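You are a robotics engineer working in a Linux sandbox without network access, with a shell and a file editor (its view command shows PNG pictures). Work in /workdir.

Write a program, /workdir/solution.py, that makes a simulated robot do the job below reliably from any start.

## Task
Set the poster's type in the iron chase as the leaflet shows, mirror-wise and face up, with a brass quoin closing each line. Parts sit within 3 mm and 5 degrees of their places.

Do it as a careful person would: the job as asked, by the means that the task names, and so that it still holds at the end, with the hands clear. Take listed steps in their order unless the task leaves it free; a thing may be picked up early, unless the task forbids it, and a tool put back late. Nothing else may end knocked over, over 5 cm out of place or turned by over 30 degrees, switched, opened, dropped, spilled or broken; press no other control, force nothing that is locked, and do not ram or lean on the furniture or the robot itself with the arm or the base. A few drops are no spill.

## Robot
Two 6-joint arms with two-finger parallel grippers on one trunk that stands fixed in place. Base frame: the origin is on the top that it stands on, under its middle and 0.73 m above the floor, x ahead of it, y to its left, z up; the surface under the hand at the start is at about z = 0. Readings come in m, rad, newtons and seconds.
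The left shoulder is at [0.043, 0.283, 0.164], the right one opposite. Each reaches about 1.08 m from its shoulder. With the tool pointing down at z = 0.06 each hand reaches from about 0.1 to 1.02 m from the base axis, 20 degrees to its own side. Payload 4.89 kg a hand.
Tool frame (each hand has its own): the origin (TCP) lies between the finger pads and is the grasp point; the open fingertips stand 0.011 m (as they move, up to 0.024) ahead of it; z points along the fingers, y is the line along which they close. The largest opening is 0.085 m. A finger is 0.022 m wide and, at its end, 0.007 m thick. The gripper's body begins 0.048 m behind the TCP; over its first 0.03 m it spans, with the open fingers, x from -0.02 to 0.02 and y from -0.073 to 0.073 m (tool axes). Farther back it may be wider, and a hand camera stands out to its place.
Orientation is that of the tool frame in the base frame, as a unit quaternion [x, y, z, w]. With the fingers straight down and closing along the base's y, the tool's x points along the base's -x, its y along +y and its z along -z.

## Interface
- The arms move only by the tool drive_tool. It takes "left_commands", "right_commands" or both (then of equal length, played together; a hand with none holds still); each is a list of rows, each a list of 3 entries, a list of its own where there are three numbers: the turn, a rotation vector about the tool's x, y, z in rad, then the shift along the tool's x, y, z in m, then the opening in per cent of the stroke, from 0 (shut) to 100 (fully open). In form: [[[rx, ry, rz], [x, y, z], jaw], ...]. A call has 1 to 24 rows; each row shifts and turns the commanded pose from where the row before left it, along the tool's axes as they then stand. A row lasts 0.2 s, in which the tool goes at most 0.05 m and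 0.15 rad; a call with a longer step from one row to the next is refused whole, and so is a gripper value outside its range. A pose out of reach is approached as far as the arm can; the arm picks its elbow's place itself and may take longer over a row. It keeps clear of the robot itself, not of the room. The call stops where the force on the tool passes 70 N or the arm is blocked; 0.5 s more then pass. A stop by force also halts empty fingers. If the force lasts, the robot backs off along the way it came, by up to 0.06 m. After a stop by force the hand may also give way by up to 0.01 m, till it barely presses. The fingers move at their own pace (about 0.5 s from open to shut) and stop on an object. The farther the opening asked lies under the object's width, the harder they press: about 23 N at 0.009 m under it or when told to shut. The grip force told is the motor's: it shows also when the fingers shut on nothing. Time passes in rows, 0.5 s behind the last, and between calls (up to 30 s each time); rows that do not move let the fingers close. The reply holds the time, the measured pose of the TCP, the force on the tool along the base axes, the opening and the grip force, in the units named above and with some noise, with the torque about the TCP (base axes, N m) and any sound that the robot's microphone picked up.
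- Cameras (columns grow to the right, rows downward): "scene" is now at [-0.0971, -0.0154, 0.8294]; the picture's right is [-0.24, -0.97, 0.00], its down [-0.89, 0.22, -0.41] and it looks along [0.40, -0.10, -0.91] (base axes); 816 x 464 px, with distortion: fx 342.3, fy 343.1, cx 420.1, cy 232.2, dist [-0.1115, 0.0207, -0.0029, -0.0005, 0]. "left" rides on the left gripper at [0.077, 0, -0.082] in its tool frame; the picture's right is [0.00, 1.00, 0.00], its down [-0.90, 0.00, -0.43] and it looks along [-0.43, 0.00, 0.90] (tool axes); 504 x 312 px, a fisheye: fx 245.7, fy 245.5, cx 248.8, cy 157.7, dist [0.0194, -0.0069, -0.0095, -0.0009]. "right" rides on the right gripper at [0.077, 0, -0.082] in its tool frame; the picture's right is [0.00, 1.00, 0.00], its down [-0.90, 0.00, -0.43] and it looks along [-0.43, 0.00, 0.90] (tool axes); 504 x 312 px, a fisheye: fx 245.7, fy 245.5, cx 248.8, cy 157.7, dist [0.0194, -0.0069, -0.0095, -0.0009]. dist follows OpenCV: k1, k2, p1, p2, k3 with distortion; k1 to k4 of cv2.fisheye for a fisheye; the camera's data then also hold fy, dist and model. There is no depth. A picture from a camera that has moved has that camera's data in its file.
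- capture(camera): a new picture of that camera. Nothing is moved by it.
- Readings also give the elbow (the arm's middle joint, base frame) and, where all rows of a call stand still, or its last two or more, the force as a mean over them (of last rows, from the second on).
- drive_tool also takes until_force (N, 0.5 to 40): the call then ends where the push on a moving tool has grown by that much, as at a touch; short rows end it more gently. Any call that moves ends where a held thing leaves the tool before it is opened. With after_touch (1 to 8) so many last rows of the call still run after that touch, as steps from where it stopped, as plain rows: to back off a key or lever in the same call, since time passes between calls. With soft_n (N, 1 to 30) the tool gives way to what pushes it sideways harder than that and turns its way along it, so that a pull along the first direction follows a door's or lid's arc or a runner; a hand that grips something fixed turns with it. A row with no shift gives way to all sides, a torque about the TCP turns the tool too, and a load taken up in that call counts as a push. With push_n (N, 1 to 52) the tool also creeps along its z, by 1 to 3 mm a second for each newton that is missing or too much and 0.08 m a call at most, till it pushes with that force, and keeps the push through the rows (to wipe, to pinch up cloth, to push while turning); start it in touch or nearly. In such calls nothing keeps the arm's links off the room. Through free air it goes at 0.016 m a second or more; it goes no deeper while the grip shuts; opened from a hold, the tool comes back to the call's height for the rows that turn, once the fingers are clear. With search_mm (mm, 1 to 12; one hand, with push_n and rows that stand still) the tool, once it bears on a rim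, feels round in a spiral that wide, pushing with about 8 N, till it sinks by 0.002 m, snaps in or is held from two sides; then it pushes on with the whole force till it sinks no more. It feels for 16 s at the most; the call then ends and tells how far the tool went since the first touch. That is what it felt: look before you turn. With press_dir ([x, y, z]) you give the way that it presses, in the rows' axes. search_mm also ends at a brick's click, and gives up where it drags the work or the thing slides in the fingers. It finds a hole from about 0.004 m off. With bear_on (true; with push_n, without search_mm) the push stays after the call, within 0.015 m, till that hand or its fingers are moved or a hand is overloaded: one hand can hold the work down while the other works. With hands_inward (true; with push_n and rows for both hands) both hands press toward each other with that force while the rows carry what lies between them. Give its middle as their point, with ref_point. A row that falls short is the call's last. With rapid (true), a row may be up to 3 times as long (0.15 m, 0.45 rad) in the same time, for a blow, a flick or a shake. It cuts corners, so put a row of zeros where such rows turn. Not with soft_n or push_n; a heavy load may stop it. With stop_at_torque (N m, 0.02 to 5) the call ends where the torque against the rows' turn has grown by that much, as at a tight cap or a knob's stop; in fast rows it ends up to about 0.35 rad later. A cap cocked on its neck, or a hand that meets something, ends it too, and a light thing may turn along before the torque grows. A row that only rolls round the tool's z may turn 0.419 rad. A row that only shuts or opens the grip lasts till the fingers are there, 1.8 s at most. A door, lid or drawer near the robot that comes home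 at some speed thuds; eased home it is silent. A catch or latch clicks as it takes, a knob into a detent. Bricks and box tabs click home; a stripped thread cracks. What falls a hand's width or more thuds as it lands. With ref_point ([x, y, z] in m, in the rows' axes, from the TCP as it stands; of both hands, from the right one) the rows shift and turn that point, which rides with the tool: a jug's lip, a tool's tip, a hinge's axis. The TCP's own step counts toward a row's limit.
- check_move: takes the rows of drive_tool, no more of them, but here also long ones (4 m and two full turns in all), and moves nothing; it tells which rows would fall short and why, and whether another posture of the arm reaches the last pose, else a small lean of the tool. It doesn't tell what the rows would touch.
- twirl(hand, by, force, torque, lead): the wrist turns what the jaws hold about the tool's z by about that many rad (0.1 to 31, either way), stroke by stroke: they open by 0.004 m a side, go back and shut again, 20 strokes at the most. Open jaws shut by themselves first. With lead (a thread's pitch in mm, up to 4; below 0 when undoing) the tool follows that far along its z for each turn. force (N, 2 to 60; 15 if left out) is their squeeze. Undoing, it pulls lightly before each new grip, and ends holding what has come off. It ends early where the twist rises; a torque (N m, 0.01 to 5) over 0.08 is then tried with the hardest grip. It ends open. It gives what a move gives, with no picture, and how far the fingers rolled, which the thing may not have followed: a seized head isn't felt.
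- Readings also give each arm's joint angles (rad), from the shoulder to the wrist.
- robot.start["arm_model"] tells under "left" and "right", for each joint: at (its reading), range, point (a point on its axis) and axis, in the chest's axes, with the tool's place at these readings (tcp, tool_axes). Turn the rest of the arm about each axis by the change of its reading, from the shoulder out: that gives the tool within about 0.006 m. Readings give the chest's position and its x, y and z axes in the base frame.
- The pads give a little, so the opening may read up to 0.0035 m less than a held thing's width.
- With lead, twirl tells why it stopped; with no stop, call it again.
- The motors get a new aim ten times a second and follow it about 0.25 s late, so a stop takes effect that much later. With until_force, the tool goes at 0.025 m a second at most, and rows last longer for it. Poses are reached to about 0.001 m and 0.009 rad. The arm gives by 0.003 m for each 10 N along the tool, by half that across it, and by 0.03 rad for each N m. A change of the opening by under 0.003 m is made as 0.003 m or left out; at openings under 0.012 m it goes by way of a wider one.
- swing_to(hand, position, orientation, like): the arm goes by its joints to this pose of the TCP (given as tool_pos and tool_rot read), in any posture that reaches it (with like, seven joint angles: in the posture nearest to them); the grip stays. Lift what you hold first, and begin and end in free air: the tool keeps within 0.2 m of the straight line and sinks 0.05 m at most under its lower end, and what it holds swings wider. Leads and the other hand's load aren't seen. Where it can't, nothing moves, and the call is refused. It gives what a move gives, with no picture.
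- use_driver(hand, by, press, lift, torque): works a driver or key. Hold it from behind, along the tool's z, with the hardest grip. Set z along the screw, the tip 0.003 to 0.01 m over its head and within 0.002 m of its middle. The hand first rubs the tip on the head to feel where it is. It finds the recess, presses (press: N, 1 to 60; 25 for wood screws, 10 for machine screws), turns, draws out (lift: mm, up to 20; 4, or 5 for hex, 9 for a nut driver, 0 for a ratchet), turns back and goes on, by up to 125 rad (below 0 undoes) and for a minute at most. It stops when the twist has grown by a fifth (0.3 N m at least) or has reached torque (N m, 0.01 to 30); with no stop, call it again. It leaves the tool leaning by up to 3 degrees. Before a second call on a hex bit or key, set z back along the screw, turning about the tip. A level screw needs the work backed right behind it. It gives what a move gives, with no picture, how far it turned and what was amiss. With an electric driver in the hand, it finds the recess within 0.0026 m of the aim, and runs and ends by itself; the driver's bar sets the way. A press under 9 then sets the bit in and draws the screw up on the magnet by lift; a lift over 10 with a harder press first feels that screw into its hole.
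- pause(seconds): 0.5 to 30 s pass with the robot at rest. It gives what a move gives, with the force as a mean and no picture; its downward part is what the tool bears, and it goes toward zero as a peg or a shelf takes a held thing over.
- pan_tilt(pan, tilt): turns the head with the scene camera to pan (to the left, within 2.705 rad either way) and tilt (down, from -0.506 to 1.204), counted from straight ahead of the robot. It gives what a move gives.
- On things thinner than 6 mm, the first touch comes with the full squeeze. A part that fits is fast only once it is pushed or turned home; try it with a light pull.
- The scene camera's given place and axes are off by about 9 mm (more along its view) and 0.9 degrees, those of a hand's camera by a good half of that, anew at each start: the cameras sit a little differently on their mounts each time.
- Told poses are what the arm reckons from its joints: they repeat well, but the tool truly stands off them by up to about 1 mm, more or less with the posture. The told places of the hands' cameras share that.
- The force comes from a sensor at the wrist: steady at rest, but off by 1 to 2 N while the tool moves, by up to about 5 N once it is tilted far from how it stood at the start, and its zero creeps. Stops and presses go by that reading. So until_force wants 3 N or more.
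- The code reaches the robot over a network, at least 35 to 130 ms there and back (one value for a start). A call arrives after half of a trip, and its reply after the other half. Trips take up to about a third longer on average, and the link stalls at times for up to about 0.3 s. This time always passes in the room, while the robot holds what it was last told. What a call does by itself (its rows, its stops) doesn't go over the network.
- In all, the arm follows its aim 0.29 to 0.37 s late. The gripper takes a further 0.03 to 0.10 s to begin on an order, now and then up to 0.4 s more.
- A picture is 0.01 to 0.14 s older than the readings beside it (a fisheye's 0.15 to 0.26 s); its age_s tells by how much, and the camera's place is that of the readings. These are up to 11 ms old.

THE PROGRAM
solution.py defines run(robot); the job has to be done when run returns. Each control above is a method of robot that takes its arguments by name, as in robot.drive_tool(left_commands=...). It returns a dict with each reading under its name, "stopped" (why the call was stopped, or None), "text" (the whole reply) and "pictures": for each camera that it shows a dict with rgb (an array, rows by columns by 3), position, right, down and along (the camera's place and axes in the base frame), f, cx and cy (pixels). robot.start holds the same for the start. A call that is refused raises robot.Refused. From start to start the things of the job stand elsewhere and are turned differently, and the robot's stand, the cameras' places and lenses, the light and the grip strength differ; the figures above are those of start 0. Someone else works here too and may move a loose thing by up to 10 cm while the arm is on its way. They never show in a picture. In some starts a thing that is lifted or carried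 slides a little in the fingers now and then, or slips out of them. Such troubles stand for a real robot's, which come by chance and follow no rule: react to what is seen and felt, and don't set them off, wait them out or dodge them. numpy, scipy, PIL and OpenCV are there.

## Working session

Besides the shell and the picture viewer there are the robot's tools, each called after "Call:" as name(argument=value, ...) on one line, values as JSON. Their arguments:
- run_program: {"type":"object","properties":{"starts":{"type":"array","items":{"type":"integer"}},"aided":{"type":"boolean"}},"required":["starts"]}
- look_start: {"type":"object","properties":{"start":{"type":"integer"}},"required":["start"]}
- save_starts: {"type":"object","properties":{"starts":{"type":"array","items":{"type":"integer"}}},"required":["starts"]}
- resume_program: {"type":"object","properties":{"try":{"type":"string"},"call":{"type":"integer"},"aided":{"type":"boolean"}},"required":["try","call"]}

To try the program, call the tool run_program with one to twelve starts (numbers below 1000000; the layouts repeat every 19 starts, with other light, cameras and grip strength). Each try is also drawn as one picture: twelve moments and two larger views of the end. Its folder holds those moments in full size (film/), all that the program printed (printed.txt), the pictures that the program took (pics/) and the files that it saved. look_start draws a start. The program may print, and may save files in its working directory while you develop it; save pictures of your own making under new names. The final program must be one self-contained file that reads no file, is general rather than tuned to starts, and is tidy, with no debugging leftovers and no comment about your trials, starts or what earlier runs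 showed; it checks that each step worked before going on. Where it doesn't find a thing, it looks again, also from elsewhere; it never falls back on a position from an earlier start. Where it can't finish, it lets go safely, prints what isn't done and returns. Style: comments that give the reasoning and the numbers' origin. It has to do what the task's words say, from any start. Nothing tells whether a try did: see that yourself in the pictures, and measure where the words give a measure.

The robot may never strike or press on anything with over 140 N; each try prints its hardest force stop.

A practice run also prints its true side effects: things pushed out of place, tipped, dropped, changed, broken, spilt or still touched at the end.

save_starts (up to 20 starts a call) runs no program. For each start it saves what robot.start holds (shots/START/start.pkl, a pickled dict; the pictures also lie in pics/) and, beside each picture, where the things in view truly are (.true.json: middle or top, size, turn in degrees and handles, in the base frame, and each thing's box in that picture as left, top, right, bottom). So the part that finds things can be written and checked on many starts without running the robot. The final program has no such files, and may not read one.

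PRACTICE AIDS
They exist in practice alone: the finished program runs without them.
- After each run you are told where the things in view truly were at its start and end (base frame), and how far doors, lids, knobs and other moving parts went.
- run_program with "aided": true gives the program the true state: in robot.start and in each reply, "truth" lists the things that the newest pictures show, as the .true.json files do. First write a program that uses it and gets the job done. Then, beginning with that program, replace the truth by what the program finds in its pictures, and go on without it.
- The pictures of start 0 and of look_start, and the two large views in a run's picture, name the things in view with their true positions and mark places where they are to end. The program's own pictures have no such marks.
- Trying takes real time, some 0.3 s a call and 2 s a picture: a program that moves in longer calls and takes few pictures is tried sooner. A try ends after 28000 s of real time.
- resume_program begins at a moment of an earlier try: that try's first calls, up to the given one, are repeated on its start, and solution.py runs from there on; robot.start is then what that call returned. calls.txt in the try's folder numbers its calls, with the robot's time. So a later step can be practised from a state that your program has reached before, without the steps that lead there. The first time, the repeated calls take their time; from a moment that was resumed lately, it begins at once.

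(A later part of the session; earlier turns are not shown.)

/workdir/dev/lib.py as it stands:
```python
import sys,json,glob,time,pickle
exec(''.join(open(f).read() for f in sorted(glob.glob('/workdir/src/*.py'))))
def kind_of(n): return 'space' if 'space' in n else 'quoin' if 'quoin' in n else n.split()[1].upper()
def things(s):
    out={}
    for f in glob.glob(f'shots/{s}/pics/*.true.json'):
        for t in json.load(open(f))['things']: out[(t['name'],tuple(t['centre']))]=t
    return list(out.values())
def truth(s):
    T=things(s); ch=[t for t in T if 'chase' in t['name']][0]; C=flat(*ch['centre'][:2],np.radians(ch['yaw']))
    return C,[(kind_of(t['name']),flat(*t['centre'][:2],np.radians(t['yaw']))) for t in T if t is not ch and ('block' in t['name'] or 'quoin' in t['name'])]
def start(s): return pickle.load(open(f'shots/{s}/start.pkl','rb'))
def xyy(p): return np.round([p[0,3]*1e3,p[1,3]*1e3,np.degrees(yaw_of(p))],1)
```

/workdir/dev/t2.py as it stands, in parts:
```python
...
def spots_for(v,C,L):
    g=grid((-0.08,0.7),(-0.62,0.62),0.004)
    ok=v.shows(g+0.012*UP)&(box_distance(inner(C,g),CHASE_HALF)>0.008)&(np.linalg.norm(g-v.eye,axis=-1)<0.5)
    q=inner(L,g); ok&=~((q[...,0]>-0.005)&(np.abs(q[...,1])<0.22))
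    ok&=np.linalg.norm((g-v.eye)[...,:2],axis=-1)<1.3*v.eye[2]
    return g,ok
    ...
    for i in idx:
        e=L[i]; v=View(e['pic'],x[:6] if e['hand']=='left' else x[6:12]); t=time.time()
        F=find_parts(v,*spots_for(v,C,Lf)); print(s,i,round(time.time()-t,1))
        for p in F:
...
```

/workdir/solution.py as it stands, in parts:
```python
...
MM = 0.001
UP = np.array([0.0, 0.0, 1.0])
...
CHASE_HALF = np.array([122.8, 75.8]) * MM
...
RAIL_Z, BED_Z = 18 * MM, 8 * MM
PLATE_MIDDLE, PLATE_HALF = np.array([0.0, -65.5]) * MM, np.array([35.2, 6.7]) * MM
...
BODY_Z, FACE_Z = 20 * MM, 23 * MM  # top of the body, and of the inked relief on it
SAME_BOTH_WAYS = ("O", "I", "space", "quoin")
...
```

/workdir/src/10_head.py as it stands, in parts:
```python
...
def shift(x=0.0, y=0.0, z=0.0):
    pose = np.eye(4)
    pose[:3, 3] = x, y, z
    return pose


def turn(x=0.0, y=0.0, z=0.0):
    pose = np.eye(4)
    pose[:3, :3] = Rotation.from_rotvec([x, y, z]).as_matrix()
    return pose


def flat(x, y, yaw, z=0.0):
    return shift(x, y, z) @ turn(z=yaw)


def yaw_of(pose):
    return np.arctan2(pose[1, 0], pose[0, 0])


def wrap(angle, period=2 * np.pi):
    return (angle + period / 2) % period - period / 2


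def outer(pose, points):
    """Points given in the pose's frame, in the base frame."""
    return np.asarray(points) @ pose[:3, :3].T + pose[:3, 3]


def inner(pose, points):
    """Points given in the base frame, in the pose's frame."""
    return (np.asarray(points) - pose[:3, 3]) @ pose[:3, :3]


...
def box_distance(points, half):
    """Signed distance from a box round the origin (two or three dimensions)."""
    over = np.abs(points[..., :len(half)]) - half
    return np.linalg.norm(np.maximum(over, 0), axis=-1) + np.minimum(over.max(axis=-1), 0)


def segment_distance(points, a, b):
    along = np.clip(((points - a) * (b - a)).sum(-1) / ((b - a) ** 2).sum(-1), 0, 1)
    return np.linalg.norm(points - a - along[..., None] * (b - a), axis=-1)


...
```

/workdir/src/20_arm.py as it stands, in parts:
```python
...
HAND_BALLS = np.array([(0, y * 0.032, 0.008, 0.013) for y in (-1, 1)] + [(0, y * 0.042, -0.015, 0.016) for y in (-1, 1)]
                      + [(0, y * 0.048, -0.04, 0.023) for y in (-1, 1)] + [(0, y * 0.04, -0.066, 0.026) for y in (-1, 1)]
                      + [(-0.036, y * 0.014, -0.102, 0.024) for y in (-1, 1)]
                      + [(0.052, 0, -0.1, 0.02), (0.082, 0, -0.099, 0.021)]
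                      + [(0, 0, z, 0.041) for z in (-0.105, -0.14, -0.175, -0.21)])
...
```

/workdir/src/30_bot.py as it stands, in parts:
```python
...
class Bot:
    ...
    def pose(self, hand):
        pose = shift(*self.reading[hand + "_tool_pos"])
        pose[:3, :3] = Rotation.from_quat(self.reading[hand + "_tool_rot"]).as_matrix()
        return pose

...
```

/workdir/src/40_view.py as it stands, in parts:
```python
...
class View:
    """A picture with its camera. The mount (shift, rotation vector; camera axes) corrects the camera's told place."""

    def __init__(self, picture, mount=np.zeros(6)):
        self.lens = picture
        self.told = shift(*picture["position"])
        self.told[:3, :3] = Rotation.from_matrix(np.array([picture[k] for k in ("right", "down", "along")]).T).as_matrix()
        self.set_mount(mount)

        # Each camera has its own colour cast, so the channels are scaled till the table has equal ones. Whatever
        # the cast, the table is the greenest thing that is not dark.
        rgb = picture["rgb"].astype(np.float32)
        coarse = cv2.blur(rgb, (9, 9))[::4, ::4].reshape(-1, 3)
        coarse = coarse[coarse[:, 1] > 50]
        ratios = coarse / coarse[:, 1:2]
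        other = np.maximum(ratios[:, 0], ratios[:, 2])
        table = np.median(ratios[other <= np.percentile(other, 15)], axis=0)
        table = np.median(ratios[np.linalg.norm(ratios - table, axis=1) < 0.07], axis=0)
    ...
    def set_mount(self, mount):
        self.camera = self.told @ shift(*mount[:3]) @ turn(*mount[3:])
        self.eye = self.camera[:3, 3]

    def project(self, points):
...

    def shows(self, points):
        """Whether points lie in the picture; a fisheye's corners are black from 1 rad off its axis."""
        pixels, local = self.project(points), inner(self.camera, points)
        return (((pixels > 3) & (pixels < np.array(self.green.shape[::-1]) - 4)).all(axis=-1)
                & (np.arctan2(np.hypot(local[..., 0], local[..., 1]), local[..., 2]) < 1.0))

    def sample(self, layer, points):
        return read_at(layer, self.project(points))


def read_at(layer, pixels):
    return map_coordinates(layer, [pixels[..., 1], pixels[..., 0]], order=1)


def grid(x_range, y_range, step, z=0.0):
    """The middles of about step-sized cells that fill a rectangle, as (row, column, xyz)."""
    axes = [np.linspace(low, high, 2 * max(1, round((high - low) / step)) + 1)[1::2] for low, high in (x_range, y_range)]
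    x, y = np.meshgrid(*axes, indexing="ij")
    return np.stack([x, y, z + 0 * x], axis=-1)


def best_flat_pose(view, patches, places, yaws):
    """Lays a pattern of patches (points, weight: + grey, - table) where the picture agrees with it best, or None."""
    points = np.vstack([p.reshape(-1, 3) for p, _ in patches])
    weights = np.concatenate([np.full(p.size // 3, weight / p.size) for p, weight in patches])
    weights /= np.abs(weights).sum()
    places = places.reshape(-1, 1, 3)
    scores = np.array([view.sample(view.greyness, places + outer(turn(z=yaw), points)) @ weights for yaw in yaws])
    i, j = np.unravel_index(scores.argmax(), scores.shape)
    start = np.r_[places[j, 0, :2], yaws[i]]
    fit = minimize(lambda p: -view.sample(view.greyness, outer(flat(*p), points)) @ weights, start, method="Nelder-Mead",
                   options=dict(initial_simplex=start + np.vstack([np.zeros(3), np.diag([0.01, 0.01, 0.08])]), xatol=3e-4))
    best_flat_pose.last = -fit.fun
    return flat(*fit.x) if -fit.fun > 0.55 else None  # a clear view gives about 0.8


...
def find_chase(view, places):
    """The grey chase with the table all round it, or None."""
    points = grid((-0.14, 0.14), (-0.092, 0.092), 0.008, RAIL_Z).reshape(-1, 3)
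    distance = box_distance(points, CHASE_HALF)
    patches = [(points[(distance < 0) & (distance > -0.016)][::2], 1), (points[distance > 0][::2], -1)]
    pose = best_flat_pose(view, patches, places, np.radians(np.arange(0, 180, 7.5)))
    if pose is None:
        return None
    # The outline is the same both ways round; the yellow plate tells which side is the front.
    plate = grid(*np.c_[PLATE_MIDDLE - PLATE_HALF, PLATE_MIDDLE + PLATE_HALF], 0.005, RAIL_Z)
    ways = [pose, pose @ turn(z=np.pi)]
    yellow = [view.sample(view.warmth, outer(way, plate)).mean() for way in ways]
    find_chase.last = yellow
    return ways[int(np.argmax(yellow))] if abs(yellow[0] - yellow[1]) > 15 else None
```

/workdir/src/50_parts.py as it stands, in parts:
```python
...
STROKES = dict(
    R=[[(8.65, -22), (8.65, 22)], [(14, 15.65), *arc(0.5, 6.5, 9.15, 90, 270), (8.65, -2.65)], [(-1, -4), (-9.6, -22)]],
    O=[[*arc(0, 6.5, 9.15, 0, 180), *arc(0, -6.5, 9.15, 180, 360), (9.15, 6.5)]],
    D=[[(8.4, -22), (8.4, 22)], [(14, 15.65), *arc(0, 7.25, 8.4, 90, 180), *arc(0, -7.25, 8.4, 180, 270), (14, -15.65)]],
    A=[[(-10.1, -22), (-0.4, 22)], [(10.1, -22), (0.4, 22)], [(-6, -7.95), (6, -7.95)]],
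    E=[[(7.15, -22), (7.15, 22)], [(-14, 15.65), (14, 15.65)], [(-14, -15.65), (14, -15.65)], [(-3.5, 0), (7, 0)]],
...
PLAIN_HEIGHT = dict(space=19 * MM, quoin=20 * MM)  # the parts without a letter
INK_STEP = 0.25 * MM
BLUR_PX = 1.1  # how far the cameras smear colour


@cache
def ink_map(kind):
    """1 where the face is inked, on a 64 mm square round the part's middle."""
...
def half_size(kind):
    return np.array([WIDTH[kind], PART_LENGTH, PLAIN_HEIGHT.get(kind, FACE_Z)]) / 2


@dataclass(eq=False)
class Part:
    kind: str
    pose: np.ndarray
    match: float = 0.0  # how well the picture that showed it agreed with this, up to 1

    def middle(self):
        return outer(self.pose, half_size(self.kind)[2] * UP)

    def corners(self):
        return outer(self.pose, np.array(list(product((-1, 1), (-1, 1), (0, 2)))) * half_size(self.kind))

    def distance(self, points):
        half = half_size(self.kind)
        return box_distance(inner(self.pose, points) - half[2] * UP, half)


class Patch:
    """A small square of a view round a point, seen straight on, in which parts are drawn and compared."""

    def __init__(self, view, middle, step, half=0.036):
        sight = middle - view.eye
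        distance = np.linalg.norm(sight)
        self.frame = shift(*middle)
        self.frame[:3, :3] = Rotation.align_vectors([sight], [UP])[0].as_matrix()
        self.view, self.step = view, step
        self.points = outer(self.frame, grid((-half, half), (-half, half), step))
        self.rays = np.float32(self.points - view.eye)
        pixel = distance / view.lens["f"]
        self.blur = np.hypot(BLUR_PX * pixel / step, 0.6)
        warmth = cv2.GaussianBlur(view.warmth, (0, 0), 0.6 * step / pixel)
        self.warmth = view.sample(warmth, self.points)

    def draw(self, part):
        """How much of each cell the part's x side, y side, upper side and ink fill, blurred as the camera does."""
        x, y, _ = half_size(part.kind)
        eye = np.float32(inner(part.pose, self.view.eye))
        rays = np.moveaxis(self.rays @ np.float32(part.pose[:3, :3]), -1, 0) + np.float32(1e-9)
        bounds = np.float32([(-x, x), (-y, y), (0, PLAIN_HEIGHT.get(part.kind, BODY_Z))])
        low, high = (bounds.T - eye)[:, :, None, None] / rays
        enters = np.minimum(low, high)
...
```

```bash
cd /workdir; cat > src/45_edges.py <<'E'


def chase_outline(view, chase):
    """Points (chase frame) along its outline as this camera sees it and round its plate, with outward normals."""
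    eye, points, normals, on_plate = inner(chase, view.eye), [], [], []
    for middle, half, plate in ((np.zeros(2), CHASE_HALF, False), (PLATE_MIDDLE, PLATE_HALF, True)):
        for normal in np.array([(1, 0), (-1, 0), (0, 1), (0, -1)]):
            along, edge = np.abs(normal[::-1]), middle + normal * half
            # Where the camera sees a side, the outline runs along that side's foot.
            z = 0.0 if (eye[:2] - edge) @ normal > 0 and not plate else RAIL_Z
            for share in np.linspace(-1, 1, 2 + int(half @ along / 0.004)):
                points.append([*edge + along * share * (half @ along - 0.004), z])
                normals.append([*normal, 0])
                on_plate.append(plate)
    return np.array(points), np.array(normals, float), np.array(on_plate)


def measure_edges(view, chase, reach):
    """Looks for the outline within reach pixels. Returns its points, the pixels found for them, the normals there."""
    points, normals, on_plate = chase_outline(view, chase)
    pixels = view.project(outer(chase, points))
    along = view.project(outer(chase, points + np.cross(UP, normals) * 1e-4)) - pixels
    along /= np.linalg.norm(along, axis=1, keepdims=True)
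    across = along[:, ::-1] * (-1, 1)
    across *= np.sign(((view.project(outer(chase, points + normals * 1e-4)) - pixels) * across).sum(axis=1))[:, None]
    steps = np.arange(-reach - 2, reach + 2.01, 0.25)
    strips = (pixels[:, None, None] + steps[:, None, None] * across[:, None, None]
              + np.arange(-2, 3)[:, None] * along[:, None, None])
    # Outward, green rises from the chase to the table and red falls from the plate to the chase.
    profile = np.where(on_plate[:, None], -read_at(view.red, strips).mean(axis=2), read_at(view.green, strips).mean(axis=2))
    slope = 4 * gaussian_filter1d(profile, 3, axis=1, order=1)
    peak = 8 + slope[:, 8:-8].argmax(axis=1)
    before, at, after = (slope[np.arange(len(peak)), peak + k] for k in (-1, 0, 1))
    offset = steps[peak] + 0.125 * (before - after) / np.minimum(before - 2 * at + after, -1e-6)
    clear = view.clear(outer(chase, points))
    found = clear & (at > 3) & (at >= np.maximum(before, after))
    return points[found], (pixels + offset[:, None] * across)[found], across[found], clear.sum()


def edge_misfit(view, chase, edges):
    points, pixels, across, _ = edges
    return ((view.project(outer(chase, points)) - pixels) * across).sum(axis=1)


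def align_chase(view, chase, reaches=(8, 4, 2)):
    """The chase's pose fitted to its edges, and the share of the visible outline that agrees with it.

    What the picture does not tell (it may show only the long sides) stays as it was.
    """
    change = np.zeros(3)
    for reach in reaches:
        edges = measure_edges(view, chase @ flat(*change), reach)
        change = least_squares(lambda c: np.r_[edge_misfit(view, chase @ flat(*c), edges), c * (30, 30, 5)], change,
                               loss="cauchy", f_scale=max(0.4, reach / 5), x_scale=1e-3).x
    chase = chase @ flat(*change)
    return chase, (np.abs(edge_misfit(view, chase, edges)) < 1).sum() / max(edges[3], 20)


def calibrate(views, chases):
    """A hand camera's true mount and the chase's pose, from views of it and the pose that each suggests alone."""
    def misfit(numbers, all_edges):
        for view in views:
            view.set_mount(numbers[:6])
        chase = flat(*numbers[6:])
        # The last term says that a mount is off by millimetres and hundredths of a radian, as the robot's notes do.
        return np.concatenate([edge_misfit(view, chase, edges) for view, edges in zip(views, all_edges)]
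                              + [numbers[:6] * np.repeat([60, 40], 3)])

    numbers = np.r_[np.zeros(6), chases[0][:2, 3], yaw_of(chases[0])]
    for reach, scale in ((4, 5.0), (3, 0.6), (1.5, 0.3)):
        all_edges = [measure_edges(view, chase, reach) for view, chase in zip(views, chases)]
        numbers = least_squares(misfit, numbers, args=(all_edges,), loss="cauchy", f_scale=scale, x_scale=1e-3).x
        error = np.median(np.abs(misfit(numbers, all_edges)))
        chases = [flat(*numbers[6:])] * len(views)
    return numbers[:6], chases[0], error
E
python3 - <<'E'
s=open('src/40_view.py').read()
s=s.replace('''    """A picture with its camera. The mount (shift, rotation vector; camera axes) corrects the camera's told place."""

    def __init__(self, picture, mount=np.zeros(6)):
        self.lens = picture
''','''    """A picture with its camera.

    The mount (shift, rotation vector; camera axes) corrects the camera's told place. The screens are balls
    (x, y, z, radius) that stand for the robot's own parts, which hide what lies behind them.
    """

    def __init__(self, picture, mount=np.zeros(6), screens=np.zeros((0, 4))):
        self.lens, self.screens = picture, screens
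''')
a=s.index('    def shows(self'); b=s.index('    def sample(self')
s=s[:a]+'''    def clear(self, points):
        """Whether the picture shows these points. A fisheye's corners are black from 1 rad off its axis."""
        pixels, local = self.project(points), inner(self.camera, points)
        clear = (((pixels > 3) & (pixels < np.array(self.green.shape[::-1]) - 4)).all(axis=-1)
                 & (np.arctan2(np.hypot(local[..., 0], local[..., 1]), local[..., 2]) < 0.98))
        clear[clear] = in_sight(self.eye, points[clear], self.screens)
        return clear

'''+s[b:]
s=s.replace('''def read_at(''','''def in_sight(eye, points, screens):
    rays = points - eye
    lengths = np.linalg.norm(rays, axis=-1, keepdims=True)
    balls = screens[:, :3] - eye
    along = rays / lengths @ balls.T
    return ~((along > 0) & (along < lengths) & ((balls ** 2).sum(axis=1) - along ** 2 < screens[:, 3] ** 2)).any(axis=-1)


def read_at(''')
s=s.replace("    best_flat_pose.last = -fit.fun\n","").replace("    find_chase.last = yellow\n","")
open('src/40_view.py','w').write(s)

s=open('src/50_parts.py').read()
a=s.index('@dataclass')
s=s[:a]+'''@dataclass(eq=False)
class Part:
    kind: str
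    pose: np.ndarray
    match: float = 0.0  # how well the picture that showed it agreed with this, up to 1
    detail: float = 0.0  # how many pixels of that picture lay on its face
    rivals: tuple = ()  # other letters that agreed nearly as well

    def middle(self):
        return outer(self.pose, half_size(self.kind)[2] * UP)

    def corners(self):
        return outer(self.pose, np.array(list(product((-1, 1), (-1, 1), (0, 2)))) * half_size(self.kind))

    def distance(self, points):
        half = half_size(self.kind)
        return box_distance(inner(self.pose, points) - half[2] * UP, half)


class Patch:
    """A small square of a view round a point, seen straight on, in which parts are drawn and compared.

    The known parts are drawn into it beforehand, so that a neighbour does not pull a fit toward itself.
    """

    def __init__(self, view, middle, step, half, known=()):
        sight = middle - view.eye
        frame = shift(*middle)
        frame[:3, :3] = Rotation.align_vectors([sight], [UP])[0].as_matrix()
        self.view, self.step = view, step
        self.points = outer(frame, grid((-half, half), (-half, half), step))
        self.rays = np.float32(self.points - view.eye)
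        pixel = np.linalg.norm(sight) / view.lens["f"]
        self.blur = np.hypot(BLUR_PX * pixel / step, 0.6)
        self.warmth = view.sample(cv2.GaussianBlur(view.warmth, (0, 0), 0.6 * step / pixel), self.points)
        self.backdrop = np.zeros_like(self.warmth)
        for part in known:
            if segment_distance(part.middle(), view.eye, middle + sight) < 1.4 * half + 0.03:
                self.backdrop = self.explain(part)[0]

    def draw(self, part):
        """How much of each cell the part's x side, y side, upper side and ink fill, blurred as the camera does."""
        x, y, _ = half_size(part.kind)
        eye = np.float32(inner(part.pose, self.view.eye))
        rays = np.moveaxis(self.rays @ np.float32(part.pose[:3, :3]), -1, 0) + np.float32(1e-9)
        bounds = np.float32([(-x, x), (-y, y), (0, PLAIN_HEIGHT.get(part.kind, BODY_Z))])
        low, high = (bounds.T - eye)[:, :, None, None] / rays
        enters = np.minimum(low, high)
        enter, leave = enters.max(axis=0), np.maximum(low, high).min(axis=0)
        body = np.clip(0.5 + (leave - enter) * np.float32(0.4 * np.linalg.norm(eye) / self.step), 0, 1)
        face = (eye[:2, None, None] + rays[:2] * (np.float32(FACE_Z) - eye[2]) / rays[2] + np.float32(0.032)) / INK_STEP - 0.5
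        ink = cv2.remap(ink_map(part.kind), face[1], face[0], cv2.INTER_LINEAR) * np.float32(eye[2] > FACE_Z)
        layers = cv2.merge([*((enters == enter) * (body * (1 - ink))), ink])
        return cv2.GaussianBlur(layers, (0, 0), self.blur)

    def explain(self, part):
        """The backdrop with the part on it, and the part's layers. The light sets a face's warmth, so that is fitted."""
        layers = self.draw(part)
        behind = self.backdrop * (1 - layers.sum(axis=2))
        columns = layers.reshape(-1, 4)
        shades = np.linalg.solve(columns.T @ columns + np.eye(4), columns.T @ (self.warmth - behind).ravel())
        shades = np.clip(shades, 0, [np.inf, np.inf, np.inf, 0.3 * shades[:3].max().clip(0)])
        return behind + layers @ np.float32(shades), layers

    def refine(self, part, moves):
        """Moves the part (moves: two shifts and a turn -> its pose) till it agrees best; returns what is left over."""
        def misfit(numbers):
            part.pose = moves(*numbers * (MM, MM, 0.04))
            return (self.explain(part)[0] - self.warmth).ravel()

        numbers = np.zeros(3)
        for _ in range(8):
            now = misfit(numbers)
            slopes = np.array([misfit(numbers + nudge) - now for nudge in 0.3 * np.eye(3)]).T / 0.3
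            change = np.linalg.lstsq(slopes, -now, rcond=1e-3)[0].clip(-2, 2)
            numbers += change
            if np.abs(change).max() < 0.1:
                break
        left = misfit(numbers)
        drawn, layers = self.explain(part)
        near = cv2.dilate(layers.sum(axis=2), np.ones((5, 5))) > 0.05
        part.match = 1 - np.mean(left[near.ravel()] ** 2) / (np.var(self.warmth[near]) + 1) if near.any() else 0.0
        return left @ left

    def material(self, part):
        """Redness against warmth is 0.48 on brass, 0.65 on the letters' wood and 0.9 on the red-brown blank."""
        bare = self.draw(part)[..., :3].sum(axis=2) ** 4
        redness = self.view.sample(self.view.red - self.view.green, self.points)
        part.hue = hue = (bare * redness).sum() / ((bare * self.warmth).sum() + 1)
        return "quoin" if hue < 0.56 else "space" if hue > 0.8 else "letter"


def identify(view, spot, known):
    """The upright part within 15 mm of a spot (of its underside) that explains the picture best."""
    middle = spot + 0.012 * UP
    small, wide = Patch(view, middle, 2 * MM, 0.03), Patch(view, middle, 2 * MM, 0.046, known)
    trials = []
    for kind in (*STROKES, "quoin"):
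        for yaw in np.radians(np.arange(0, 180 if kind in SAME_BOTH_WAYS else 360, 10)):
            part = Part(kind, shift(*spot) @ turn(z=yaw))
            drawn = small.draw(part) @ np.float32([0.6, 0.6, 1, 0.1])
            scores = cv2.matchTemplate(wide.warmth - wide.backdrop, drawn, cv2.TM_CCORR) / np.linalg.norm(drawn)
            row, column = np.unravel_index(scores.argmax(), scores.shape)
            ray = wide.rays[row:row + len(drawn), column:column + len(drawn)].mean(axis=(0, 1))
            part.pose[:2, 3] = (view.eye + ray * (middle - view.eye)[2] / ray[2])[:2]
            trials.append((-scores.max(), len(trials), part))
    rivals = []
    for _, _, part in sorted(trials):
        if all(part.kind != r.kind or abs(wrap(yaw_of(part.pose) - yaw_of(r.pose))) > 0.5 for r in rivals):
            rivals.append(part)
    rivals = rivals[:5] + [part for part in rivals[5:] if part.kind == "quoin"][:1]
    fine = Patch(view, rivals[0].middle(), 1 * MM, 0.036, known)
    misfits = []
    for part in rivals:
        misfit = fine.refine(part, lambda x, y, yaw, pose=part.pose: pose @ flat(x, y, yaw))
        material = fine.material(part)
        if (material == "letter") != (part.kind in STROKES):
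            misfit, part.match = 3 * misfit, part.match / 2
        elif material != "letter":
            part.kind = material
        misfits.append(misfit)
    best = rivals[int(np.argmin(misfits))]
    best.rivals = tuple(part.kind for part, misfit in zip(rivals, misfits) if misfit < 1.3 * min(misfits) and part is not best)
    best.lead = sorted(misfits)[1] / min(misfits)
    best.detail = cv2.contourArea(np.float32(view.project(best.corners()[[1, 3, 7, 5]])))
    return best


def find_parts(view, spots, wanted, known):
    """The parts that stand at the wanted ones of the spots (a 4 mm grid on the table), beside the known ones."""
    warm = np.clip(view.sample(view.warmth / (view.green + 10), spots + 0.012 * UP) - 0.2, 0, 0.4)
    promise = cv2.GaussianBlur(warm, (0, 0), 2.5) * wanted
    parts = []
    while promise.max() > 0.06 and len(parts) < 30:
        spot = spots[np.unravel_index(promise.argmax(), promise.shape)]
        part = identify(view, spot, [*known, *parts])
        if part.match < GOOD_MATCH and np.linalg.norm(part.pose[:3, 3] - spot) > 0.008:
            part = identify(view, part.pose[:3, 3], [*known, *parts])
        parts.append(part)
        promise[(np.linalg.norm(spots - spot, axis=-1) < 0.015) | (part.distance(spots + 0.012 * UP) < 0.012)] = 0
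    # The first of two neighbours was fitted while the second was not known.
    for i, part in enumerate(parts):
        if any(np.linalg.norm(part.middle() - later.middle()) < 0.07 for later in parts[i + 1:]):
            parts[i] = identify(view, part.pose[:3, 3], [*known, *parts[:i], *parts[i + 1:]])
    return [part for part in parts if view.clear(part.corners()[1::2]).all()]
'''
s=s.replace("BLUR_PX = 1.1  # how far the cameras smear colour\n","BLUR_PX = 1.1  # how far the cameras smear colour\nGOOD_MATCH = 0.85\n")
open('src/50_parts.py','w').write(s)
s=open('dev/t2.py').read()
s=s.replace("v.shows(","v.clear(").replace("*spots_for(v,C,Lf))","*spots_for(v,C,Lf),[])")
s=s.replace("v=View(e['pic'],x[:6] if e['hand']=='left' else x[6:12]);","T_=shift(*e['read'][e['hand']+'_tool_pos']); T_[:3,:3]=Rotation.from_quat(e['read'][e['hand']+'_tool_rot']).as_matrix(); B=HAND_BALLS[:8].copy(); B[:4,1]*=1.5; B[:,:3]=outer(T_,B[:,:3]); v=View(e['pic'],x[:6] if e['hand']=='left' else x[6:12],B);")
open('dev/t2.py','w').write(s)
E
python3 dev/t2.py
```

```text
9 0 21.1
    quoin quoin [-3.5 -1.1 -5.4] 0.81 3.47 0.41 <<<<
    quoin R [-59.3  71.2 124.2] 0.9 1.41 0.45 <<<<
    E T [-3.9 -5.  92.8] 0.68 1.08 0.65 <<<<
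    U U [-0.3  0.1 -0.1] 0.9 2.28 0.65 
    L R [ 1.9 -4.2 -0.8] 0.79 1.0 0.67 <<<<
    L D [-13.5 -10.9  91. ] 0.79 1.08 0.64 <<<<
    R R [-1.   0.5  0.8] 0.97 6.66 0.62 
    I I [-1.1  0.9 -0.6] 0.9 2.47 0.64 
    E D [-14.3   4.3 -69.5] 0.76 1.19 0.6 <<<<
    quoin quoin [-2.1 -0.  -2.4] 0.81 3.03 0.41 
    quoin quoin [19.   2.6  9.3] 0.94 1.13 0.48 <<<<
    quoin D [ 17.2 -57.1 107.9] 0.61 1.0 0.54 <<<<
    E T [ 8.1 -0.5  8.3] 0.67 1.04 0.72 <<<<
    I U [  -2.8    5.1 -134.6] 0.6 1.04 0.66 <<<<
    D D [ 0.3 -0.1 -0. ] 0.97 2.9 0.75 
    quoin R [-58.6  71.7  58.8] 0.62 1.52 0.45 <<<<
    quoin R [ 30.4  38.9 148.5] 0.95 1.02 0.22 <<<<
    quoin R [-59.6  73.7 125.6] 0.91 4.03 0.44 <<<<
    U R [-0.4 24.6 86.9] 0.72 1.01 0.62 <<<<
    quoin O [ 19.8 -18.9  -3.3] 0.48 1.14 0.57 <<<<
    quoin quoin [-14.6  -9.7  88.8] 0.48 1.63 0.44 <<<<
    I T [  -3.3   -0.9 -177.5] 0.78 1.23 0.65 <<<<
9 2 7.9
    E E [ 1.1  0.8 -0. ] 0.98 6.31 0.64 
    L A [  3.3 -14.7 -81. ] 0.61 1.07 0.69 <<<<
    E E [-0.7  0.8 -0.5] 0.93 1.01 0.67 
    D D [ 0.2 -0.   0. ] 0.95 1.84 0.75 
    E A [  2.5  10.7 -87.6] 0.66 1.07 0.66 <<<<
    quoin D [ 17.4 -57.2 -69.3] 0.56 1.0 0.53 <<<<
    U E [-12.8  26.4 -92.3] 0.6 1.18 0.78 <<<<
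    quoin E [-40.2  -5.9  62.1] 0.97 2.96 -0.24 <<<<
9 4 20.7
    quoin quoin [-9.3  1.5 23.4] 0.87 1.02 0.38 <<<<
    D D [-1.9 -0.3 -1.6] 0.88 1.24 0.59 
    I R [  7.1  -7.4 152.4] 0.81 1.06 0.66 <<<<
    L E [2.  0.1 2.4] 0.88 1.28 0.64 <<<<
    T T [-1.5 -1.  -0.3] 0.94 3.8 0.63 
    quoin R [-60.2  70.5 121. ] 0.91 4.22 0.43 <<<<
    U U [-0.2 -0.  -0.5] 0.98 6.8 0.65 
    R R [-0.6  0.3  0.4] 0.95 3.59 0.63 
    I quoin [-14.4 -24.9  71.1] 0.85 1.16 0.64 <<<<
    D D [0.  0.1 1.1] 0.96 3.22 0.72 
    quoin quoin [20.2 -1.2  2.9] 0.97 2.83 0.48 <<<<
    I R [ -22.1   12.3 -177.9] 0.86 1.06 0.61 <<<<
    D D [-1.800e+00 -1.000e-01  1.743e+02] 0.82 1.12 0.59 <<<<
    quoin R [-60.7  71.1 124.4] 0.91 1.28 0.43 <<<<
    quoin R [-62.   72.5 121.9] 0.91 3.77 0.42 <<<<
    E R [-6.3 -2.7 57.5] 0.71 1.04 0.62 <<<<
    I I [ 6.7 -2.  27.5] 0.7 1.5 0.65 <<<<
    D D [-2.1 -0.5 -1.8] 0.85 1.21 0.59 
    I I [-1.   1.6  0.7] 0.91 3.2 0.65 
    A R [26.5 -3.9 62.4] 0.88 1.07 0.69 <<<<
    quoin U [  4.9  40.1 -91.6] 0.96 1.0 0.35 <<<<
    E T [ -2.8  -4.8 105.5] 0.65 1.18 0.64 <<<<
    D R [-20.2   4.1  42. ] 0.76 1.08 0.66 <<<<
9 7 5.5
    quoin R [-57.4  68.5 124.3] 0.89 3.24 0.45 <<<<
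    R R [0.1 0.  0.2] 0.96 11.91 0.7 
    quoin R [-56.6  64.7 103.1] 0.81 2.04 0.45 <<<<
9 8 4.1
    quoin R [-58.5  67.5 124.2] 0.94 1.23 0.46 <<<<
    R R [ 0.3 -0.1 -0.3] 0.83 2.61 0.65 
    quoin R [-58.3  67.6 123.7] 0.94 1.53 0.46 <<<<
    T E [-23.1  -7.4  90.2] 0.24 1.11 0.61 <<<<
    I R [  -6.    -4.1 -176.7] 0.59 1.2 0.64 <<<<
    quoin R [-57.9  67.1 124.6] 0.94 4.06 0.46 <<<<
9 28 22.0
    quoin quoin [-8.2 -0.7 -3.3] 0.89 1.02 0.4 <<<<
    E T [-3.8 -5.8 88.3] 0.68 1.04 0.66 <<<<
    quoin R [-58.7  71.9 123.8] 0.92 3.32 0.45 <<<<
    I D [-14.6 -13.9 -91.4] 0.82 1.16 0.63 <<<<
    T R [  -7.6    7.3 -147.9] 0.62 1.05 0.65 <<<<
    U U [-0.6  0.2 -0.2] 0.98 8.08 0.65 
    R R [-0.6  0.6  0.7] 0.96 5.7 0.62 
    I I [-0.5  0.9  0.6] 0.93 2.79 0.64 
    L D [-10.7  10.9  88.2] 0.76 1.03 0.64 <<<<
    quoin quoin [ 0.3 -1.  -1.1] 0.88 1.0 0.42 
    I I [-28.  -31.4 -13.8] 0.93 1.11 0.6 <<<<
    quoin D [ 17.3 -57.7 -69. ] 0.6 1.0 0.55 <<<<
    space D [-45.3  -5.6 179.3] 0.94 1.0 0.9 <<<<
    I T [  4.9   1.8 179.1] 0.62 1.22 0.72 <<<<
    quoin R [-58.6  71.9 123.8] 0.92 1.14 0.45 <<<<
    quoin R [ 13.   38.5 112.7] 0.75 1.23 0.44 <<<<
    I O [  9.7 -19.3  54.4] 0.72 1.01 0.63 <<<<
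    quoin R [-57.   69.4  27. ] 0.65 1.29 0.46 <<<<
    R U [-29.   25.6 164.3] 0.47 1.13 0.25 <<<<
    R R [-0.5  1.2  0.2] 0.86 1.6 0.63 
    I T [  -3.4   -0.7 -175.3] 0.77 1.24 0.65 <<<<
    quoin quoin [  7.6 -45.5 -30. ] 0.99 3.01 -0.23 <<<<
    I R [15.5 -5.4 20.2] 0.76 1.19 0.68 <<<<
9 30 8.2
    quoin R [-58.9  71.2 120.8] 0.93 1.12 0.44 <<<<
    E E [-0.5  1.5 -0.2] 0.96 5.62 0.7 
    D D [-0.6 -0.2 -0.1] 0.96 2.76 0.72 
    quoin D [ -9.4 -65.5 105.2] 0.65 1.02 0.53 <<<<
    quoin R [-59.   70.7 124.6] 0.93 10.95 0.45 <<<<
    L D [ 24.5 -59.5 -67.1] 0.48 1.61 0.57 <<<<
9 36 8.2
    E E [-1.1  0.7 -0.2] 0.92 1.39 0.64 
    D D [ 0.2 -0.1  0.5] 0.96 1.35 0.65 
    I A [ -4.2   0.8 167.1] 0.71 1.58 0.63 <<<<
    L E [ -20.6    7.2 -179.5] 0.71 1.14 0.62 <<<<
9 37 6.5
    L A [ -1.3  13.1 -99.2] 0.52 1.04 0.59 <<<<
    D D [-0.5  0.4  0.3] 0.94 2.87 0.62 
    I A [ -4.    1.8 162.8] 0.58 1.06 0.62 <<<<
    A A [ 0.   1.5 -0.6] 0.82 2.17 0.58 
    I A [ -4.1   2.5 161.6] 0.6 1.19 0.62 <<<<
    quoin D [31.2  0.6 -1.2] 0.97 1.17 -0.09 <<<<
    I A [ -3.8   0.5 -13.9] 0.55 1.52 0.62 <<<<
1 0 19.3
    quoin quoin [ 2.5 -2.5  0.1] 0.94 1.29 0.43 
    I space [-2.2 -0.9 -1.6] 0.92 1.03 0.8 <<<<
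    D D [0.9 0.4 0.1] 0.94 1.65 0.61 
    I L [  18.3   -8.9 -130.3] 0.78 1.19 0.7 <<<<
    I O [-8.5  1.7 -9.1] 0.78 1.07 0.77 <<<<
    D D [-0.2 -0.4  0.8] 0.98 5.04 0.65 
    A A [ 0.6 -0.2 -0.3] 0.89 3.03 0.65 
    quoin quoin [ 1.6 -2.   2.5] 0.93 1.04 0.43 
    quoin quoin [ 2.2 -3.   3.4] 0.93 1.65 0.43 
    I O [-5.   1.3 -3.8] 0.74 1.01 0.73 <<<<
    quoin space [45.  -8.7 11.1] 0.84 3.1 0.22 <<<<
    quoin D [ 12.7 -33.4 -81.2] 0.95 1.8 0.2 <<<<
    D O [ 0.6  0.3 -0.6] 0.86 1.0 0.62 <<<<
    quoin quoin [-36.9  13.2   0.1] 0.98 1.0 0.31 <<<<
    L D [ -2.1  -0.7 173.7] 0.75 1.03 0.65 <<<<
    quoin R [-85.5  57.7 -10.4] 0.62 1.01 0.52 <<<<
    quoin L [-35.   10.1 124.6] 0.9 1.02 0.18 <<<<
    L L [ 0.5  0.5 -1.4] 0.84 2.17 0.64 
    E A [  1.1  10.  -83.6] 0.62 1.01 0.65 <<<<
1 3 19.1
    I O [7.7 2.6 8.4] 0.82 1.21 0.57 <<<<
    R D [-31.6   1.1 -79.4] 0.86 1.01 0.69 <<<<
    quoin quoin [ 0.6 -1.6  0.2] 0.97 1.01 0.45 
    D D [ 0.1 -0.3  0.9] 0.97 2.0 0.61 
    L L [ 0.4  0.6 -0.8] 0.9 1.88 0.64 
    A A [ 0.4 -0.5  0.5] 0.98 15.96 0.63 
    quoin space [ 44.5   4.2 -35.4] 0.89 2.86 0.15 <<<<
    I O [-6.2 -2.1  2.9] 0.77 1.3 0.64 <<<<
    A D [ -26.8   -1.  -172.1] 0.84 1.11 0.7 <<<<
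    L D [1.7 0.4 0.2] 0.82 1.61 0.61 <<<<
    quoin O [ 21.4   6.7 -10.7] 0.95 4.6 0.54 <<<<
    quoin D [ 22.9 -29.1 136.4] 0.97 4.19 -0.03 <<<<
    L D [  -2.7   -1.1 -173.2] 0.74 1.08 0.62 <<<<
    quoin D [-30.   32.4 117.7] 0.88 2.94 0.03 <<<<
    I L [-25.1 -25.1 -45.2] 0.9 1.03 0.64 <<<<
    L L [  -8.8    3.8 -152. ] 0.56 1.01 0.66 <<<<
    L L [ 0.3  1.1 -1.3] 0.86 1.41 0.64 
    quoin quoin [-18.6 -32.6  68.6] 0.8 1.87 0.01 <<<<
    O O [0.2 0.3 0.2] 0.88 1.18 0.59 
1 23 18.6
    quoin quoin [22.9  5.3  0.3] 0.83 1.1 0.24 <<<<
    I O [-5.9  0.6 -1.3] 0.78 1.02 0.71 <<<<
    D D [1.1 0.1 0.8] 0.81 1.25 0.62 
    L space [-1.5 -0.1  5.7] 0.87 1.07 0.79 <<<<
    L L [ 0.   0.4 -0. ] 0.8 1.4 0.64 
    D D [ 1.  -0.5  0.4] 0.98 5.31 0.65 
    A A [ 0.6 -0.1  0.2] 0.98 12.63 0.64 
    quoin space [-35.  -56.9 -52.6] -0.24 2.83 0.08 <<<<
    quoin quoin [ 59.7  28.8 -41. ] -0.06 2.9 -0.08 <<<<
    I O [-7.6  1.4 -3.6] 0.8 1.07 0.73 <<<<
    quoin quoin [-1.6  0.8  0. ] 0.85 1.02 0.44 
    quoin space [ 42.2  21.7 -57.7] 0.91 2.9 0.01 <<<<
    quoin D [ 34.7 -19.1  13.6] 0.62 1.04 0.39 <<<<
    D O [ 1.9 -0.1  1.2] 0.86 1.01 0.61 <<<<
    D D [1.1 0.  2. ] 0.82 1.23 0.62 
    quoin quoin [ 2.1 -2.3  5.4] 0.9 1.0 0.43 <<<<
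    L L [  -8.6   11.4 -179.5] 0.82 1.41 0.65 <<<<
    T L [  2.6   5.9 -99.1] 0.52 1.05 0.65 <<<<
    I D [10.1 -8.8 -2.8] 0.66 1.48 0.59 <<<<
1 26 20.6
    O O [1.8 1.2 1. ] 0.79 1.26 0.6 
    E D [  -1.     0.4 -177.3] 0.77 1.09 0.62 <<<<
    quoin quoin [ 12.1  34.6 -63.5] 0.6 1.96 0.45 <<<<
    L D [ 1.2 -0.6  2.3] 0.77 1.05 0.64 <<<<
    T L [6.400e+00 1.000e-01 1.787e+02] 0.83 1.42 0.64 <<<<
    A A [-0.1 -0.6  0.3] 0.98 13.27 0.63 
    quoin quoin [-13.6  14.4 -23.9] 0.83 1.12 0.5 <<<<
    O O [2.  1.4 1.2] 0.78 1.0 0.6 
    quoin quoin [ 1.5 -8.6  1.2] 0.89 1.37 0.43 <<<<
    E D [  -1.8    1.  -176.5] 0.75 1.09 0.62 <<<<
    D D [1.6 1.4 0.7] 0.91 1.35 0.6 
    space D [  2.6  63.4 115. ] -0.43 2.78 1.59 <<<<
    T D [23.7 -9.6 -3.4] 0.88 1.02 0.64 <<<<
    L I [-11.   -3.7  72.3] 0.51 1.09 0.65 <<<<
    I L [-21.6   2.3 172. ] 0.93 2.03 0.62 <<<<
    I O [-3.9 -1.2  4.2] 0.7 1.0 0.64 <<<<
```

```bash
cd /workdir; python3 - <<'E'
s=open('src/50_parts.py').read()
a=s.index('    warm = np.clip(view.sample(view.warmth / (view.green + 10)'); b=s.index('    # The first of two')
s=s[:a]+'''    warm = np.clip(view.warmth / (view.green + 10) - 0.2, 0, 0.4)
    pixels, wanted, parts = view.project(spots + 0.012 * UP), wanted.copy(), []
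    for _ in range(30):
        for part in [*known, *parts]:
            outline = cv2.convexHull(np.rint(view.project(part.corners())).astype(np.int32))
            cv2.polylines(cv2.fillConvexPoly(warm, outline, 0), [outline], True, 0, 4)
        promise = cv2.GaussianBlur(read_at(warm, pixels) * wanted, (0, 0), 2.5) * wanted
        if promise.max() < 0.06:  # an upright letter gives 0.15 or more
            break
        spot = spots[np.unravel_index(promise.argmax(), promise.shape)]
        wanted &= np.linalg.norm(spots - spot, axis=-1) > 0.012
        part = identify(view, spot, [*known, *parts])
        if part.match < GOOD_MATCH and np.linalg.norm(part.pose[:3, 3] - spot) > 0.008:
            part = identify(view, part.pose[:3, 3], [*known, *parts])
        parts.append(part)
'''+s[b:]
open('src/50_parts.py','w').write(s)
E
python3 dev/t2.py
```

```text
9 0 6.0
    quoin quoin [ 1.  -0.2  0.5] 0.94 1.06 0.42 
    quoin R [-58.5  70.9 123.2] 0.96 1.0 0.45 <<<<
    T T [-1.6 -1.1  0.7] 0.96 5.28 0.65 
    U U [-0.4 -0.   0.3] 0.97 6.04 0.65 
    R R [-0.2  1.2 -0. ] 0.97 3.66 0.62 
    D D [-1.9 -0.3 -1.7] 0.95 1.25 0.62 
    R R [-1.   0.4  0.6] 0.97 6.48 0.62 
    I I [-1.3  1.   0.2] 0.96 3.82 0.64 
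    quoin D [ 17.2 -57.1 107.9] 0.61 1.0 0.54 <<<<
    D D [ 0.2 -0.2  0.1] 0.97 3.15 0.75 
9 2 2.1
    E E [ 1.1  0.8 -0.5] 0.98 6.36 0.64 
    A A [0.4 0.7 0.8] 0.96 7.53 0.63 
    E E [-0.8  0.8 -0.4] 0.97 6.21 0.67 
    D D [ 0.2  0.  -0.1] 0.95 1.84 0.76 
9 4 4.8
    E E [1.1 0.4 0.5] 0.98 2.22 0.64 
    quoin R [-58.8  70.  121.9] 0.95 1.01 0.44 <<<<
    R R [0.3 0.7 0.1] 0.98 3.2 0.62 
    T T [-1.1 -0.9  0.3] 0.97 7.13 0.63 
    U U [-0.2  0.  -0.3] 0.98 6.32 0.65 
    R R [-0.8  0.3  0.2] 0.98 6.23 0.63 
    D D [-1.5 -0.1  1.5] 0.96 1.47 0.59 
    quoin quoin [ 0.3  0.3 -1.2] 0.94 1.05 0.41 
    I I [-1.2  1.3  1.1] 0.98 6.59 0.65 
    D D [0.  0.1 1.1] 0.96 3.22 0.72 
9 7 1.4
    quoin R [-57.5  68.8 123.1] 0.95 1.27 0.46 <<<<
    R R [0.1 0.  0.2] 0.96 11.91 0.7 
9 8 1.0
    quoin R [-58.1  68.5 123.3] 0.95 1.04 0.46 <<<<
    R R [ 0.4  0.1 -0.1] 0.96 7.63 0.65 
9 28 5.9
    quoin quoin [ 0.4 -0.7 -0.5] 0.95 1.08 0.42 
    T T [-1.5 -1.2  0.9] 0.96 5.28 0.65 
    quoin R [-58.4  71.  122.8] 0.95 1.03 0.45 <<<<
    D D [-1.  -0.1 -0.4] 0.93 1.27 0.62 
    R R [-0.3  1.3  0.3] 0.97 4.93 0.63 
    U U [-0.6  0.3  0.1] 0.98 8.48 0.65 
    R R [-0.5  0.6  0.7] 0.97 7.86 0.62 
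    I I [-0.7  1.   0.1] 0.96 4.13 0.64 
    quoin D [ 17.3 -57.7 -69. ] 0.6 1.0 0.55 <<<<
9 30 3.1
    quoin R [-58.3  69.7 122.3] 0.97 1.01 0.45 <<<<
    E E [-0.5  1.5 -0.1] 0.96 5.59 0.7 
    D D [-0.6 -0.2  0. ] 0.97 1.88 0.72 
9 36 2.0
    E E [-1.1  0.7 -0.4] 0.95 2.59 0.64 
    D D [ 0.2 -0.1  0.5] 0.96 1.35 0.65 
9 37 1.3
    A A [-0.2  1.1  0.6] 0.95 6.21 0.59 
    D D [-0.4  0.4  0.5] 0.94 2.66 0.62 
1 0 4.9
    quoin quoin [ 0.5 -0.7  0.5] 0.96 1.0 0.44 
    D D [0.7 0.6 0.5] 0.96 2.26 0.62 
    L L [0.3 0.5 0.9] 0.98 6.95 0.64 
    O O [0.1 0.5 0.8] 0.94 1.23 0.63 
    D D [-0.2 -0.4  0.8] 0.98 5.04 0.65 
    A A [ 0.2 -0.3  0.5] 0.98 10.83 0.65 
    L space [-2.2 -0.   7.3] 0.94 1.03 0.8 <<<<
1 3 4.9
    O O [-0.2 -0.1 -0.8] 0.95 1.32 0.6 
    D D [0.2 0.2 0.4] 0.97 1.99 0.6 
    D D [ 0.1 -0.4  1.3] 0.97 1.83 0.61 
    quoin quoin [ 0.7 -1.8  0.3] 0.98 1.0 0.45 
    L L [ 0.2  0.6 -0.2] 0.98 6.08 0.64 
    A A [ 0.4 -0.5  0.5] 0.98 15.96 0.63 
1 23 4.6
    quoin quoin [ 0.3  0.5 -0.1] 0.96 1.0 0.44 
    O O [1.6 0.4 0.4] 0.94 1.25 0.62 
    D D [1.  0.5 0. ] 0.97 2.27 0.62 
    L L [-0.3  0.5  1. ] 0.98 7.68 0.64 
    D D [ 1.  -0.5  0.4] 0.98 5.31 0.65 
    A A [ 0.6 -0.1  0.2] 0.98 12.63 0.64 
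    L space [-2.4  2.2  5.1] 0.95 1.01 0.79 <<<<
1 26 4.9
    O O [ 1.4  0.9 -0.6] 0.94 1.3 0.6 
    D D [1.3 1.1 0.2] 0.97 2.07 0.6 
    D D [ 0.4 -1.3  1. ] 0.97 1.98 0.63 
    L L [0.2 0.2 0.1] 0.99 9.72 0.64 
    quoin quoin [0.1 0.1 0.1] 0.96 1.01 0.45 
    A A [-0.1 -0.6  0.3] 0.98 13.27 0.63 
```

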